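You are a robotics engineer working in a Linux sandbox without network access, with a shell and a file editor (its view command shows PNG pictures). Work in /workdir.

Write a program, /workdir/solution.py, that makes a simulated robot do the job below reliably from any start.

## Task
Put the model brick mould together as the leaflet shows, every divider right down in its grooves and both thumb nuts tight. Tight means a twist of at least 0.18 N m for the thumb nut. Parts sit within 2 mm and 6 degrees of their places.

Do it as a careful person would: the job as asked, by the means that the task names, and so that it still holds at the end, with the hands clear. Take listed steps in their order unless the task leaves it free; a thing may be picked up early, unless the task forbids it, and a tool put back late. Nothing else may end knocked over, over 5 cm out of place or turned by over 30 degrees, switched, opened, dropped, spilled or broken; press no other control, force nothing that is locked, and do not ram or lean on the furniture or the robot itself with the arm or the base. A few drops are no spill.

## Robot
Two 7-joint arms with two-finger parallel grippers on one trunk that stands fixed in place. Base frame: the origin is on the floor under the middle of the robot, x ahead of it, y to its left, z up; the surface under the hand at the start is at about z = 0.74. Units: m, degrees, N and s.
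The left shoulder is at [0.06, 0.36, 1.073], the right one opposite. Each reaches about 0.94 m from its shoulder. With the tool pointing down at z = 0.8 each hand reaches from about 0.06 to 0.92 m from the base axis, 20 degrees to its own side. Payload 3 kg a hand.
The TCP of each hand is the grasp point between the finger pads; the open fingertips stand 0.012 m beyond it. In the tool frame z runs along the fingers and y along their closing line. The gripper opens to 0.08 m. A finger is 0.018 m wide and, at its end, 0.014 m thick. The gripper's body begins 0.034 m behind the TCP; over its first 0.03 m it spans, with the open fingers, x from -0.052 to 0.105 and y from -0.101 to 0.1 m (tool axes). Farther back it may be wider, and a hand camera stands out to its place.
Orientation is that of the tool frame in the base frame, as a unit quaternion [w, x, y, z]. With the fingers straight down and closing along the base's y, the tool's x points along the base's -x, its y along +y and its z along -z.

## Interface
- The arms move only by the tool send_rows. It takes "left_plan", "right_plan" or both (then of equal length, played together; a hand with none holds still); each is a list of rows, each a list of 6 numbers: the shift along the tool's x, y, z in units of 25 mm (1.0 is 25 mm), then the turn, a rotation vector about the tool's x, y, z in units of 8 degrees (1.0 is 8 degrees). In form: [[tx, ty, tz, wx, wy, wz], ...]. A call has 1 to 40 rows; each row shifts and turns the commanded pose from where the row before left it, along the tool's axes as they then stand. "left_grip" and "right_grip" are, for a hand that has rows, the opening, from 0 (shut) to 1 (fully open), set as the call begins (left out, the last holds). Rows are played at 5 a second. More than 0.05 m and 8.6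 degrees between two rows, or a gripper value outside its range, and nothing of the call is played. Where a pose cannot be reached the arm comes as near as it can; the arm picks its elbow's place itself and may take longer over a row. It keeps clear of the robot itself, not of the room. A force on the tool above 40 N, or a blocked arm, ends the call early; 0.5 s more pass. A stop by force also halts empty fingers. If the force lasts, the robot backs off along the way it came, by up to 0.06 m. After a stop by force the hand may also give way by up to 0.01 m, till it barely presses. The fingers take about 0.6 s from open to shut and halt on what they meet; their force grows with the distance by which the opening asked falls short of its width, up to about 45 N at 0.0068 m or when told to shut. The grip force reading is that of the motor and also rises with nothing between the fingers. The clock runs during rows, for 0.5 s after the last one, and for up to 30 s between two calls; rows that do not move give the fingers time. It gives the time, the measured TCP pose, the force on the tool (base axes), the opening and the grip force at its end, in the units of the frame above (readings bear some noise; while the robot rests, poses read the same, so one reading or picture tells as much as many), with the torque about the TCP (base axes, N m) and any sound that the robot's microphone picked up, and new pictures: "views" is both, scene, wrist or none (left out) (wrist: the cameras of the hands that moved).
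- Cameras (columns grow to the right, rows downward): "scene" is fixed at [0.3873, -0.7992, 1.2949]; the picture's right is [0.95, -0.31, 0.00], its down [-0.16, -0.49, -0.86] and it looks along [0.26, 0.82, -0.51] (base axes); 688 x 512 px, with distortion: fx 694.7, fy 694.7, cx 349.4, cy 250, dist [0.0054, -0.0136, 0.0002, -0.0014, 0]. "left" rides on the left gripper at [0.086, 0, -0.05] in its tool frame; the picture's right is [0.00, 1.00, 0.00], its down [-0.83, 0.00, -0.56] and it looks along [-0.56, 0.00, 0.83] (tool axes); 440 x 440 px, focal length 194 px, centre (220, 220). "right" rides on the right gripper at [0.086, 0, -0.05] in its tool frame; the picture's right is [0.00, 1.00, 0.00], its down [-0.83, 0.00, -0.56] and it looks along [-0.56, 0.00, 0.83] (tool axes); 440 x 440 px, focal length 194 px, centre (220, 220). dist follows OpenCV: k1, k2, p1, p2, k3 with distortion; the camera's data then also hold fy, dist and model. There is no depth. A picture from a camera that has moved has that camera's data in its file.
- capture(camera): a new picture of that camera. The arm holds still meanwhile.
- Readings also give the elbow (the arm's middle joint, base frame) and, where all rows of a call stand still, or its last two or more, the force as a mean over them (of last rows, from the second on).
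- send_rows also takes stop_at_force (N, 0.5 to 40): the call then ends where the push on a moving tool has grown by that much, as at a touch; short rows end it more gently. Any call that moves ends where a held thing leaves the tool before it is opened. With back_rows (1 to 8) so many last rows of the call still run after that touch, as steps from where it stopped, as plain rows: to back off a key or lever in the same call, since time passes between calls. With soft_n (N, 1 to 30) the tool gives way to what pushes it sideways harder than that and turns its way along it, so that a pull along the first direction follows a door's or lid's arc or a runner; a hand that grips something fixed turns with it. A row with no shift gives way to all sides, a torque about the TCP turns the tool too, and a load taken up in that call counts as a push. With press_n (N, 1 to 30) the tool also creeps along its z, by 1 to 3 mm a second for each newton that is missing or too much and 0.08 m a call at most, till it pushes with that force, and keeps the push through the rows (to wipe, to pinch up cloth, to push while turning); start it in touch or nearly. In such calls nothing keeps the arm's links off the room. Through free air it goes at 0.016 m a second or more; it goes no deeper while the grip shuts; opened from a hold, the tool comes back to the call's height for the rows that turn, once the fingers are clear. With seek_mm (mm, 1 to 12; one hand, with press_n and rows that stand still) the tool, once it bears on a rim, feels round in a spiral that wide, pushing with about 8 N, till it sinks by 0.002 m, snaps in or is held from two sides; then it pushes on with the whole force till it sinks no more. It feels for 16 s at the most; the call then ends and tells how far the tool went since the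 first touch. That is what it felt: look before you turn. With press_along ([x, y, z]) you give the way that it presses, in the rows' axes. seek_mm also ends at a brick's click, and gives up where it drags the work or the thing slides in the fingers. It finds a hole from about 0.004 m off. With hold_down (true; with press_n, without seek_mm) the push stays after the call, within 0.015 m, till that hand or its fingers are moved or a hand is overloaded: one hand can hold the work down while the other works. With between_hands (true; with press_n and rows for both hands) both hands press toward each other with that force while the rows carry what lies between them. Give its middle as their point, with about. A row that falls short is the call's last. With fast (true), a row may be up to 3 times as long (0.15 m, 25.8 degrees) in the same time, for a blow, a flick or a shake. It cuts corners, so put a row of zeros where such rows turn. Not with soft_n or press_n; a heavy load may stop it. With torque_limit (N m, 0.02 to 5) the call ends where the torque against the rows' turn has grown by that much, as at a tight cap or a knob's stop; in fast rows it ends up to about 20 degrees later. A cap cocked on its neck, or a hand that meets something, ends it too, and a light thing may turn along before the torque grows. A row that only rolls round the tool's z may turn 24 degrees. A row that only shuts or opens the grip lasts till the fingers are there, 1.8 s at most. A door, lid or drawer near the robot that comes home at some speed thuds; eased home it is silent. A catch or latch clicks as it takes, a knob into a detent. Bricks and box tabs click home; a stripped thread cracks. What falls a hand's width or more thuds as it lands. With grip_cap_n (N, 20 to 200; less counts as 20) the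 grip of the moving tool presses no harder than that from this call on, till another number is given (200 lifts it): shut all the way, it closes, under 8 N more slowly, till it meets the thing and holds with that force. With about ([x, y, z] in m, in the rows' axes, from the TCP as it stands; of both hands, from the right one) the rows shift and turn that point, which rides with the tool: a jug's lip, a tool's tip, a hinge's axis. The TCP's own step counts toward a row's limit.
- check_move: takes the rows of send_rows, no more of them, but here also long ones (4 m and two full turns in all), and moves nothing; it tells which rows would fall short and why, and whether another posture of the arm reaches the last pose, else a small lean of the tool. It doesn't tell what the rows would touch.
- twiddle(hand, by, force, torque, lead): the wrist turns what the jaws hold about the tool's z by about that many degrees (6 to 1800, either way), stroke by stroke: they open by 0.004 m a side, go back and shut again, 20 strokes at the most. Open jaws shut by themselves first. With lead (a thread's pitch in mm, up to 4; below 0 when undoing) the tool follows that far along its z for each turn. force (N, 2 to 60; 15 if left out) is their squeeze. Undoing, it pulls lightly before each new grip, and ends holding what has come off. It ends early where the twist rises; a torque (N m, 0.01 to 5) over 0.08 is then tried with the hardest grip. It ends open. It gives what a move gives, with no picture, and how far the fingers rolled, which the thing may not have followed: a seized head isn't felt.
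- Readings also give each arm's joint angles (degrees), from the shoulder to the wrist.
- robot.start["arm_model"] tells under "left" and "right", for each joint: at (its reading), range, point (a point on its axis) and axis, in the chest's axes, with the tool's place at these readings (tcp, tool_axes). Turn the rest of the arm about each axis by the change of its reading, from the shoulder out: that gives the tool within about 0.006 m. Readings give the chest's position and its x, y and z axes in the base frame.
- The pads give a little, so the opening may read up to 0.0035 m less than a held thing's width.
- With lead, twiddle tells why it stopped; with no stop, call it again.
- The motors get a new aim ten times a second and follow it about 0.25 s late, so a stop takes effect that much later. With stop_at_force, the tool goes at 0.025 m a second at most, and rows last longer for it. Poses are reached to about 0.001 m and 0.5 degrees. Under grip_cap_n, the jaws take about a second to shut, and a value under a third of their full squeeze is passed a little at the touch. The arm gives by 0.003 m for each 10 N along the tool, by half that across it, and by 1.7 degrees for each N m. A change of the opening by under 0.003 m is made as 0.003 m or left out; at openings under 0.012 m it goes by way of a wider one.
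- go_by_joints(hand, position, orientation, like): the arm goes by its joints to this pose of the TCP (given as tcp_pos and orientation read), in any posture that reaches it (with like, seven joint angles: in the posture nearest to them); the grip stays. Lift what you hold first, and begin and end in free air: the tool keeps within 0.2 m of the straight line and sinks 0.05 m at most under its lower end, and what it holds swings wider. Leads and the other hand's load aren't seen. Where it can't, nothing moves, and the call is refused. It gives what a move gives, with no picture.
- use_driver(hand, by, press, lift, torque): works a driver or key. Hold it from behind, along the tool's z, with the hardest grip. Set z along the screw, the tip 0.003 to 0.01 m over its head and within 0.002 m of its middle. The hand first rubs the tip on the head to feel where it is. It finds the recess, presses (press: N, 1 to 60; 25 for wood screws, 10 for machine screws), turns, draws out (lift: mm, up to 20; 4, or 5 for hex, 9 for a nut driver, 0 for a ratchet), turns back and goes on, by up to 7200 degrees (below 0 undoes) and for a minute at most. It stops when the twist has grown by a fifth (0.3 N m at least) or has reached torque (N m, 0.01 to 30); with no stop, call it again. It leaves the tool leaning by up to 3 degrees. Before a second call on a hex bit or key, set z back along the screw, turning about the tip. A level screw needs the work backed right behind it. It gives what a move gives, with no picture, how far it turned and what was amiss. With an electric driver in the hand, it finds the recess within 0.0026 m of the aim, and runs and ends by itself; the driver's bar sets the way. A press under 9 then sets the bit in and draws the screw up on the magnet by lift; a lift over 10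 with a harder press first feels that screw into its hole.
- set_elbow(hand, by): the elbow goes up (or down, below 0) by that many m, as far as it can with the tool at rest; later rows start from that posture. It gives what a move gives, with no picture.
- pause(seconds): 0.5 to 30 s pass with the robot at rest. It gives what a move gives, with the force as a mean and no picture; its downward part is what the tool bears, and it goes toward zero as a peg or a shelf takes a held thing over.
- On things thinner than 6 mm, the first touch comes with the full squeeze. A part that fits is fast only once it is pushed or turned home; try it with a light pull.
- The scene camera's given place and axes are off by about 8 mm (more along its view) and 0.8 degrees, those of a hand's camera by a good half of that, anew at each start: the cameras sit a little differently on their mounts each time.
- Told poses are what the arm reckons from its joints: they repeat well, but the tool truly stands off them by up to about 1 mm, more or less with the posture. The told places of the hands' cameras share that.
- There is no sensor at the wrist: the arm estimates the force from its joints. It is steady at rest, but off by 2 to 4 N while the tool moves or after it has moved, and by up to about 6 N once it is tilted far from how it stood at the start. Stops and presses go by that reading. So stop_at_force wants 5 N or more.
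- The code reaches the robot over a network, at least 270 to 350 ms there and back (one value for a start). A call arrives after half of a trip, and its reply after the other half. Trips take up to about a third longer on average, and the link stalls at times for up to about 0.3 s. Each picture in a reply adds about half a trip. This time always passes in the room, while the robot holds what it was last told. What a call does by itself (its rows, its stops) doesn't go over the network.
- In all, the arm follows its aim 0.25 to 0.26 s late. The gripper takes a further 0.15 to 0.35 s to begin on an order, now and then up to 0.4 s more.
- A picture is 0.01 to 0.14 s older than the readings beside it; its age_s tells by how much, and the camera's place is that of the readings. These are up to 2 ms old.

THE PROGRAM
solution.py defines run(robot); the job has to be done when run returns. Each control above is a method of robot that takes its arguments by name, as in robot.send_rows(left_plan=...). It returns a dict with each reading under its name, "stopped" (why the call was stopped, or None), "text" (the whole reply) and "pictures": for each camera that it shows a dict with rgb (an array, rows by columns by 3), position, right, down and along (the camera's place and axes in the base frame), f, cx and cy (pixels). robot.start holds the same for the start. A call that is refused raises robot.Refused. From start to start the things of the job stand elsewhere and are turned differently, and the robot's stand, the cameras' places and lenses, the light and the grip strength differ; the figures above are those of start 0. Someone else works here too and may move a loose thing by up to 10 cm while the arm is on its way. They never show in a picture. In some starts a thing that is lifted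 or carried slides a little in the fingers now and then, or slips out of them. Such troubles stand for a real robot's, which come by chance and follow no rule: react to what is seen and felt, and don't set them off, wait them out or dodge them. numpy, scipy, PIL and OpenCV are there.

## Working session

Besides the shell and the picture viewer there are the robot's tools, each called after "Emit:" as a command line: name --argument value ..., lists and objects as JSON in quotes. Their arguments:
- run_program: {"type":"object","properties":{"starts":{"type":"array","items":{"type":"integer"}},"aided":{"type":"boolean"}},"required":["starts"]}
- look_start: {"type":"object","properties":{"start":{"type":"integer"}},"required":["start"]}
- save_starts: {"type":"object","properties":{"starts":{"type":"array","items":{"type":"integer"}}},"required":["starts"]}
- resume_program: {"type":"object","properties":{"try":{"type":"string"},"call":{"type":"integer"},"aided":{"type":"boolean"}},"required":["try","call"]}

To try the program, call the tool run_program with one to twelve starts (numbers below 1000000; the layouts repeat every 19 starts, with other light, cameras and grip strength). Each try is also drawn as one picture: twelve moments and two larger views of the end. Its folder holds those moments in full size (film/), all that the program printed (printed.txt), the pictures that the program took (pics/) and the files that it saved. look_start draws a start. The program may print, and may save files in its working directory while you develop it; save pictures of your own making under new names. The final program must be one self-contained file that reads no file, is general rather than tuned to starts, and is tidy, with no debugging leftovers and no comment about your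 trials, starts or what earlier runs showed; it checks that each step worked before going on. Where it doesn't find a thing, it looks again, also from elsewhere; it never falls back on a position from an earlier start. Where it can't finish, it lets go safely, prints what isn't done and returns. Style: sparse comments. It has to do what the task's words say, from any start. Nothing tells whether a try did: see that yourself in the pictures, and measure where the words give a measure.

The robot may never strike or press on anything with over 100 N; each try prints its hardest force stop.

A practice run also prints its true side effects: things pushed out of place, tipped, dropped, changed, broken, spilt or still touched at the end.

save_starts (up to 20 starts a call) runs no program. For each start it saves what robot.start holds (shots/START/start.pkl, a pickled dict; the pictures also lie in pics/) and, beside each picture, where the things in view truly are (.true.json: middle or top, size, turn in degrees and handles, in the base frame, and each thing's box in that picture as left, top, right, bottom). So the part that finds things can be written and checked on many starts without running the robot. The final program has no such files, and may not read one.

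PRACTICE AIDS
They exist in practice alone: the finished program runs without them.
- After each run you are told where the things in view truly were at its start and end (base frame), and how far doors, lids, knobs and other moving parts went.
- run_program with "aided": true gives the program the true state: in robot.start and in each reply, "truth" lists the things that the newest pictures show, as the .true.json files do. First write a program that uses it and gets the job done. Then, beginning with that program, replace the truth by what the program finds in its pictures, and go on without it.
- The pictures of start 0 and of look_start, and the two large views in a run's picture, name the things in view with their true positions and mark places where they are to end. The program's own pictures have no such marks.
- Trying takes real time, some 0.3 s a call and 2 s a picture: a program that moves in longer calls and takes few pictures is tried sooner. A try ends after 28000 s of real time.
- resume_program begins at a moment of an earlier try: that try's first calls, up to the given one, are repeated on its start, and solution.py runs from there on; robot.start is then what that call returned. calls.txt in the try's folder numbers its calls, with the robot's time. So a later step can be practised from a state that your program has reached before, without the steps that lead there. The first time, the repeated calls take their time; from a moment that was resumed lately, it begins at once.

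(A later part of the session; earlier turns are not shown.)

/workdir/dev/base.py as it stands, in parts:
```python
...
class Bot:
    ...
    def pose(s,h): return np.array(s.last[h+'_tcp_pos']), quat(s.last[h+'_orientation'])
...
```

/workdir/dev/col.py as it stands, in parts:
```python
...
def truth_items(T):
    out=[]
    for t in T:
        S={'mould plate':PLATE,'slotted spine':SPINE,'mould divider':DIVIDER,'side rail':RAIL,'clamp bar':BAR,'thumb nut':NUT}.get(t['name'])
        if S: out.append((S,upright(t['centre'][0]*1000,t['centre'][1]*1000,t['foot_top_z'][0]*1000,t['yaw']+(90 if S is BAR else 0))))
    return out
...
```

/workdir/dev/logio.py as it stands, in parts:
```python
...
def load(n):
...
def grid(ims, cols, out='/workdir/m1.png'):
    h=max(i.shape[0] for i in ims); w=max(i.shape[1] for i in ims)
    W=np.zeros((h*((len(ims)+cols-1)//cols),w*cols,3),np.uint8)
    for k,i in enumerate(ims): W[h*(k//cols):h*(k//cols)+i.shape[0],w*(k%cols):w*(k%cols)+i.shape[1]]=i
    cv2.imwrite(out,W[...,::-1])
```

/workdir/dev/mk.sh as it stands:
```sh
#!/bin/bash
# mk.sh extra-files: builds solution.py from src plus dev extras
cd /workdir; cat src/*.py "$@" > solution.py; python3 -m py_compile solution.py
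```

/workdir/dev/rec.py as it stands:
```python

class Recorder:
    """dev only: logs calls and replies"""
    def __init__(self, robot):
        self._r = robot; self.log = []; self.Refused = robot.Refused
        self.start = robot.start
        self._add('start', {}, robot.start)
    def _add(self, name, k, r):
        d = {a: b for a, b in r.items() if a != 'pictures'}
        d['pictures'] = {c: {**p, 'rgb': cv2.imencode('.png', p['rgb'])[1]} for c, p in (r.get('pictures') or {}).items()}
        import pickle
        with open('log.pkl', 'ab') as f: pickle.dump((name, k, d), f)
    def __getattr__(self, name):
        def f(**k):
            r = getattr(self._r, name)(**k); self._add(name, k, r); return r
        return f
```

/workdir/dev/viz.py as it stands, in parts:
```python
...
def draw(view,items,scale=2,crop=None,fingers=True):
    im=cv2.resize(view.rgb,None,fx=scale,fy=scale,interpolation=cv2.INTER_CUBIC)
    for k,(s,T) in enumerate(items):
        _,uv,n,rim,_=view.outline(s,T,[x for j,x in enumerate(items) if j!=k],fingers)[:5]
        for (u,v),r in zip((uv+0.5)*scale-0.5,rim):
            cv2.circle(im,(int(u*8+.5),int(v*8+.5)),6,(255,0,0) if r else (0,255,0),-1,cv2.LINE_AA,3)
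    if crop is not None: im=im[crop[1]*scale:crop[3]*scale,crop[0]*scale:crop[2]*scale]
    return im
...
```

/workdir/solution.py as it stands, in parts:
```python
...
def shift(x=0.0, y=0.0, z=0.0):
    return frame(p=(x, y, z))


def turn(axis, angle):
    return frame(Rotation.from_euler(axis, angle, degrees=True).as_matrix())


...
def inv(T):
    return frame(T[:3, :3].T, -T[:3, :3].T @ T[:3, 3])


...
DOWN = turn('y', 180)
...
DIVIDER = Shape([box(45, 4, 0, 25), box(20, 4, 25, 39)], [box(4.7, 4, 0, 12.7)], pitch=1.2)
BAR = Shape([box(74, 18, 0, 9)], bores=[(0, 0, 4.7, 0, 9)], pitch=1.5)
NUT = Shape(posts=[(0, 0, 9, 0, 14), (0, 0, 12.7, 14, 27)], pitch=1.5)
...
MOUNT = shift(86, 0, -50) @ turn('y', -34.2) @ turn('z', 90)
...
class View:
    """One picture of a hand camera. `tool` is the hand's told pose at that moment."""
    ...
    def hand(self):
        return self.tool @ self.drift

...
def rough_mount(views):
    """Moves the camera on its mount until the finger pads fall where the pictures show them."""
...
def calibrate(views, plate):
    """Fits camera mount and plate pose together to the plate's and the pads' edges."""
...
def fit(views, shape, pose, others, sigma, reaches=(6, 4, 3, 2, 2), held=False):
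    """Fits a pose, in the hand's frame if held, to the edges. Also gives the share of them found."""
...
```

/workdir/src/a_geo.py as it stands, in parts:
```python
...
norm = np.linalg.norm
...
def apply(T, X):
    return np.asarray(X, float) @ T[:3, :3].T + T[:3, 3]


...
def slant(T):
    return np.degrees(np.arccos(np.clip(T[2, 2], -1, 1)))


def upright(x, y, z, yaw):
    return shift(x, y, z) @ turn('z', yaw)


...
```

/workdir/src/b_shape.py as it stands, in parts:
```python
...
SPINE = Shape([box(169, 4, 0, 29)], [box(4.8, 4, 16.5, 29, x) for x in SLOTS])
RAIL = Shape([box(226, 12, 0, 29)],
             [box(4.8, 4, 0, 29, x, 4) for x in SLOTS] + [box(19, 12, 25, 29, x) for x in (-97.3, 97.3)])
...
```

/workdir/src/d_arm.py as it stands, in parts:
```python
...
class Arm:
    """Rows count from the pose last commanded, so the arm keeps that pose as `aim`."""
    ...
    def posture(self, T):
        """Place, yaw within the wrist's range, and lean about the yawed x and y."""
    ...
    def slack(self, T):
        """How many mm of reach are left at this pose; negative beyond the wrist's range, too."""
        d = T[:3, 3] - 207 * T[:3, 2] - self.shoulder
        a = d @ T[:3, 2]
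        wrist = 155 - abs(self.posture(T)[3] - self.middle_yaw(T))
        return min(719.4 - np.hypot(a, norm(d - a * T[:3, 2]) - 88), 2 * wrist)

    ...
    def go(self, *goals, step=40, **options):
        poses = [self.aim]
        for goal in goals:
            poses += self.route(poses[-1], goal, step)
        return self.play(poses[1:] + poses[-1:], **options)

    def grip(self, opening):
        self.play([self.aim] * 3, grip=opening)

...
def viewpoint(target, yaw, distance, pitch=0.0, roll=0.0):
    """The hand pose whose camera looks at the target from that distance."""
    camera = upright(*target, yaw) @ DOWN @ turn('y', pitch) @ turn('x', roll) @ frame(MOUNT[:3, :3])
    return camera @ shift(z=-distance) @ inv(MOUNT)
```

View /workdir/m1.png

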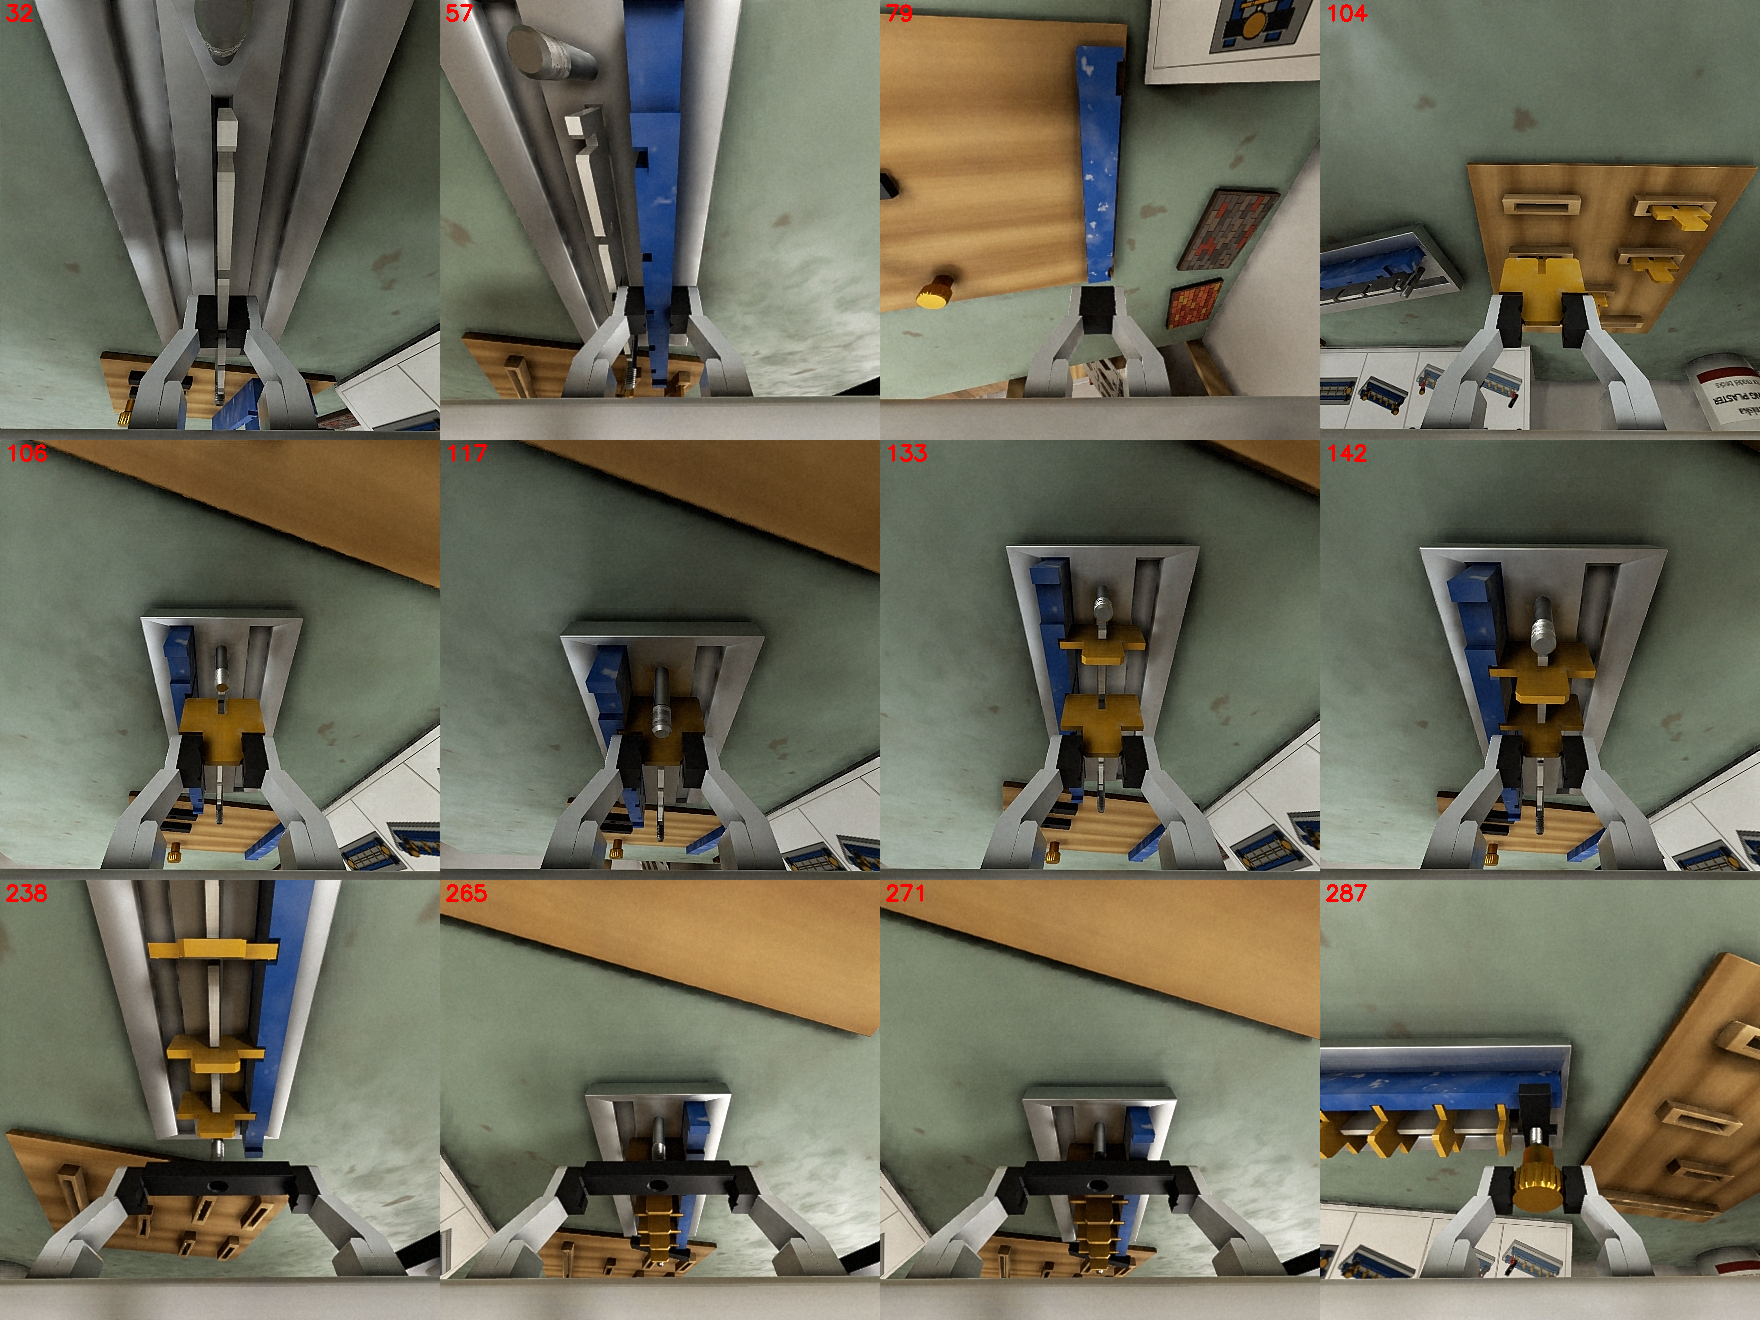

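```bash
cd /workdir; export OMP_NUM_THREADS=1; ls -l --time-style=full-iso runs/006*/{solution.py,log.pkl} runs/005*/{solution.py,log.pkl} | awk '{print $7,$9}' | cut -c1-8,19-; cat > dev/s5.py <<'E'
from col import *
def allviews(run):
    L=load(run); arms={h:types.SimpleNamespace(mount=MOUNT.copy(),name=h,bias=0.0) for h in('left','right')}; V={}
    for i,(n,k,r) in enumerate(L):
        if 'left_finger_gap' in r: last=r
        for h,p in r['pictures'].items():
            if h in arms and i: V[i]=View(arms[h],p,last[h+'_finger_gap']*1000); V[i].truth=r.get('truth')
    return L,arms,V
if __name__=='__main__':
  L,arms,V=allviews(7); P=truth_items(L[0][2]['truth'])[0][1]
  for ids in ((4,6,8,10),(13,15,17,19)):
    vs=[V[i] for i in ids]; rough_mount(vs[:1]); calibrate(vs,P)
  def fam(z,y): return turn('z',y)@shift(z=z)@DOWN
  ims=[]
  for i,S,G in ((104,DIVIDER,fam(39,90)),(106,DIVIDER,fam(39,90)),(133,DIVIDER,fam(39,90)),(238,BAR,fam(13.5,90)),(265,BAR,fam(13.5,90)),(287,NUT,fam(26,90))):
    v=V[i]; F,q=fit([v],S,inv(G),[],[.3,3,3,3,.5,.5],held=True)
    v.rgb=(255*(v.rgb/255)**0.7).astype(np.uint8)
    ims.append(draw(v,[(S,v.hand@F)],5,(160,240,280,360)) if S is not BAR else draw(v,[(S,v.hand@F)],3,(120,220,320,420)))
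  grid(ims,3)
E
python3 dev/s5.py
```

```text
22:21:36 runs/005_start0/log.pkl
22:20:50 runs/005_start0/solution.py
22:21:38 runs/005_start11/log.pkl
22:20:50 runs/005_start11/solution.py
22:21:38 runs/005_start13/log.pkl
22:20:52 runs/005_start13/solution.py
22:21:37 runs/005_start17/log.pkl
22:20:47 runs/005_start17/solution.py
22:22:04 runs/005_start2/log.pkl
22:21:16 runs/005_start2/solution.py
22:22:00 runs/005_start4/log.pkl
22:21:14 runs/005_start4/solution.py
22:32:54 runs/006_start12/log.pkl
22:32:15 runs/006_start12/solution.py
22:32:54 runs/006_start7/log.pkl
22:32:16 runs/006_start7/solution.py
```

View /workdir/m1.png

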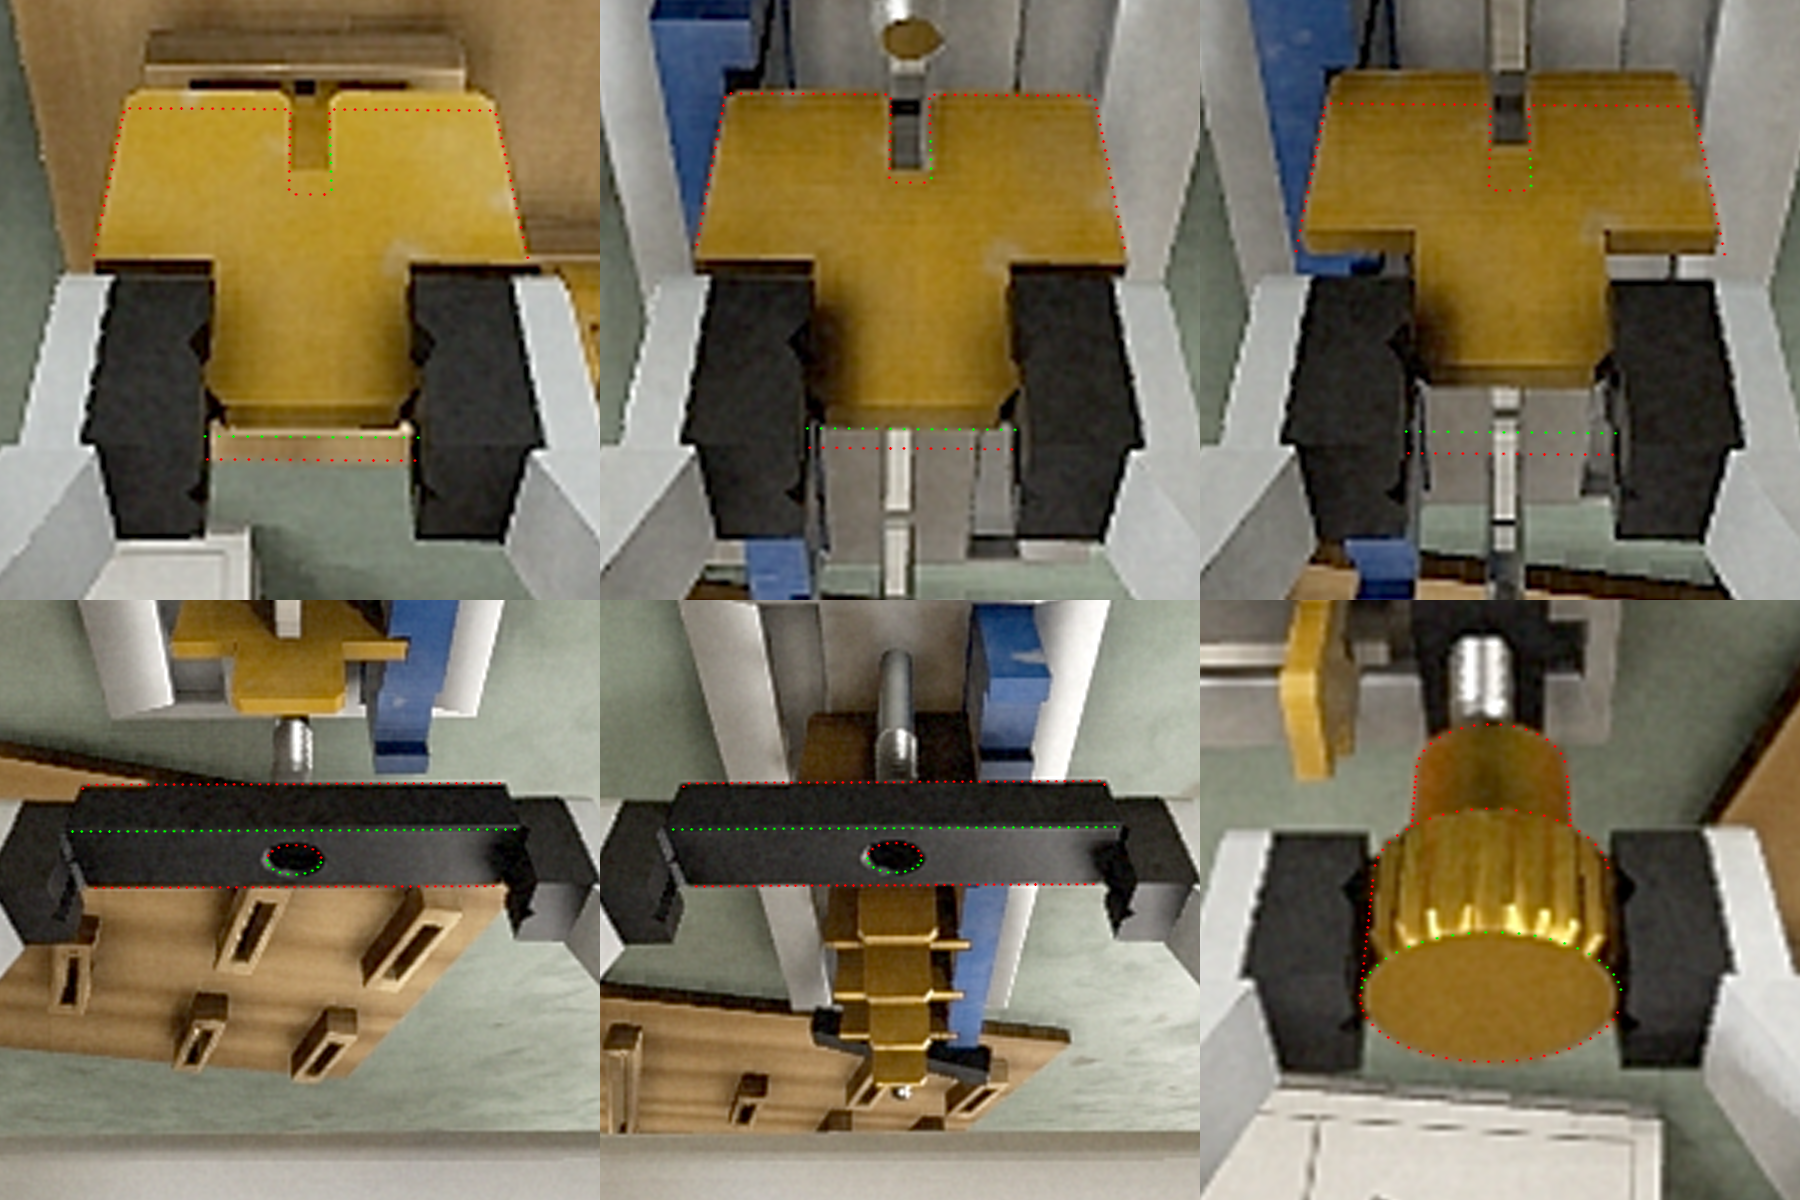

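```bash
cd /workdir; cat > dev/e6.py <<'E'
np.set_printoptions(precision=1, suppress=True, linewidth=200)
def dbg(*a):
    with open('dbg.txt','a') as f: print(*a,file=f)
def tpose(t): return upright(t['centre'][0]*1000,t['centre'][1]*1000,t['foot_top_z'][0]*1000,t['yaw']+(90 if 'bar' in t['name'] else 0))
def run(robot):
    robot=Recorder(robot)
    L,R=Arm(robot,'left'),Arm(robot,'right')
    T=robot.start['truth']
    g=lambda n,T=T:sorted([tpose(t) for t in T if t['name']==n],key=lambda P:P[0,3])
    P=g('mould plate')[0]
    home={L:upright(480,400,980,0)@DOWN,R:upright(480,-400,980,0)@DOWN}
    L.go(home[L]);R.go(home[R])
    def see(a,p,yaw,dist,pitch,gap=80):
        V=viewpoint(p,yaw,dist,pitch)
        while a.slack(V)<12:
            d=V[:3,3]-a.shoulder; d[2]=0; V[:3,3]-=d/norm(d)*5
        if not a.go(V,grip=gap): dbg('stop',a.reply['stopped'])
        return a.look()
    for a in (R,L):
        sg=-a.side
        see(a,[680,40,750],0,330,0)
        for off,yaw,dist,pitch,gap in [((-20,0),0,190,0,80),((-20,-40),-45,190,-10,40),((0,-40),30,160,-25,80),((0,-40),90,170,-25,80)]: see(a,P[:3,3]+[off[0],off[1]*sg,16],yaw*sg,dist,pitch,gap)
        for yaw in (75,0,-75): see(a,[710,P[1,3]+285*a.side,750],yaw*sg,270,0)
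        a.go(home[a])
    def high(T,z=865): return shift(z=z-T[2,3])@T
    def near(name,p):
        tr=[e for e in [last[0]] if e][0]
        c=[t for t in tr if t['name']==name]
        return min(c,key=lambda t:norm(np.array(t['centre'])*1000-p)) if c else None
    last=[T]
    def look(a):
        r=robot.capture(camera=a.name); a.aim=View(a,r['pictures'][a.name],a.gap).tool; last[0]=r['truth']
    def do(a,name,S,X,Gs,width):
        G=max(Gs,key=lambda G:min(a.slack(X@G),30)-0.02*abs(a.posture(X@G)[3])-slant(G@DOWN)*.5)
        if a.slack(X@G)<10: dbg(name,'out of reach'); return
        for k in range(3):
            a.go(high(a.aim,max(a.aim[2,3],865)),high(X@G),X@G@shift(z=-35),grip=min(80,width+24)); look(a)
            t=near(name,apply(X,S.middle)); Y=tpose(t)
            if norm((Y-X)[:3,3])<2.5: break
            dbg(name,'MOVED',(Y-X)[:3,3],t['yaw'],t['tilt']); X=Y
            if t['tilt']>5 or a.slack(X@G)<10: return
        ok=a.go(X@G@shift(z=-20),X@G,step=8,stop_at_force=10)
        if not ok: dbg(name,'descent',a.reply['stopped']); a.go(high(a.aim)); return
        a.grip(0); gap=a.gap; A=a.aim; Hd=inv(X@G)@X
        if abs(gap-width)>3: dbg(name,'missed',gap); a.grip(width+10); a.go(high(a.aim)); return
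        B=high(upright(P[0,3]-30,P[1,3]+40*a.side,865,a.posture(A)[3])@DOWN)
        rel=[]
        for stage,goals,step in (('lift',[shift(z=20)@A],6),('up',[high(A)],20),('carry',[B],30),('down',[high(B,835)],10)):
            ok=a.go(*goals,step=step)
            if not ok:
                dbg(name,'DROP?',stage,a.reply['stopped'][:70],a.pose[:3,3]-A[:3,3],a.gap); p=a.pose[:3,3].copy()
                for yaw in (50,0,-50): see(a,[p[0],p[1],750],yaw,220,0)
                look(a); t=near(name,p); dbg('   lies',t); return
            if stage in('up','down'):
                look(a); t=near(name,a.pose[:3,3]); rel.append((apply(inv(a.aim),np.array(t['centre'])*1000)-apply(Hd,S.middle),t['tilt'],a.gap))
        dbg(name,'gap %.1f'%gap,*[x for r in rel for x in r])
        ok=a.go(high(a.aim),high(A),shift(z=14)@A,step=30)
        if not ok: dbg(name,'DROP? back',a.reply['stopped'][:70],a.pose[:3,3]-A[:3,3]); look(a); dbg('   lies',near(name,a.pose[:3,3])); return
        a.go(shift(z=.5)@A,step=4,stop_at_force=8); a.grip(min(80,width+14)); a.go(shift(z=20)@a.aim,high(a.aim),step=15)
    def fam(z,yaws,rolls=(0,)): return [turn('z',y)@shift(z=z)@turn('x',r)@DOWN for y in yaws for r in rolls]
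    do(L,'slotted spine',SPINE,g('slotted spine')[0],fam(26,(0,180)),4)
    for X in g('mould divider'): do(L,'mould divider',DIVIDER,X,fam(38,(90,-90)),20)
    L.go(home[L])
    for X in g('side rail'): do(R,'side rail',RAIL,X,[G for G in fam(30,(0,180),(0,-10,10)) if (X@G)[1,0]<0 and (X[0,3]<790 or (X@G)[0,2]>0.1)],12)
    for X in g('clamp bar'): do(R,'clamp bar',BAR,X,fam(13,(90,-90)),74)
    for X in g('thumb nut'): do(R,'thumb nut',NUT,X,fam(25,(90,)),26)
    R.go(home[R])
E
dev/mk.sh dev/rec.py dev/e6.py
```

```text
(no output)
```

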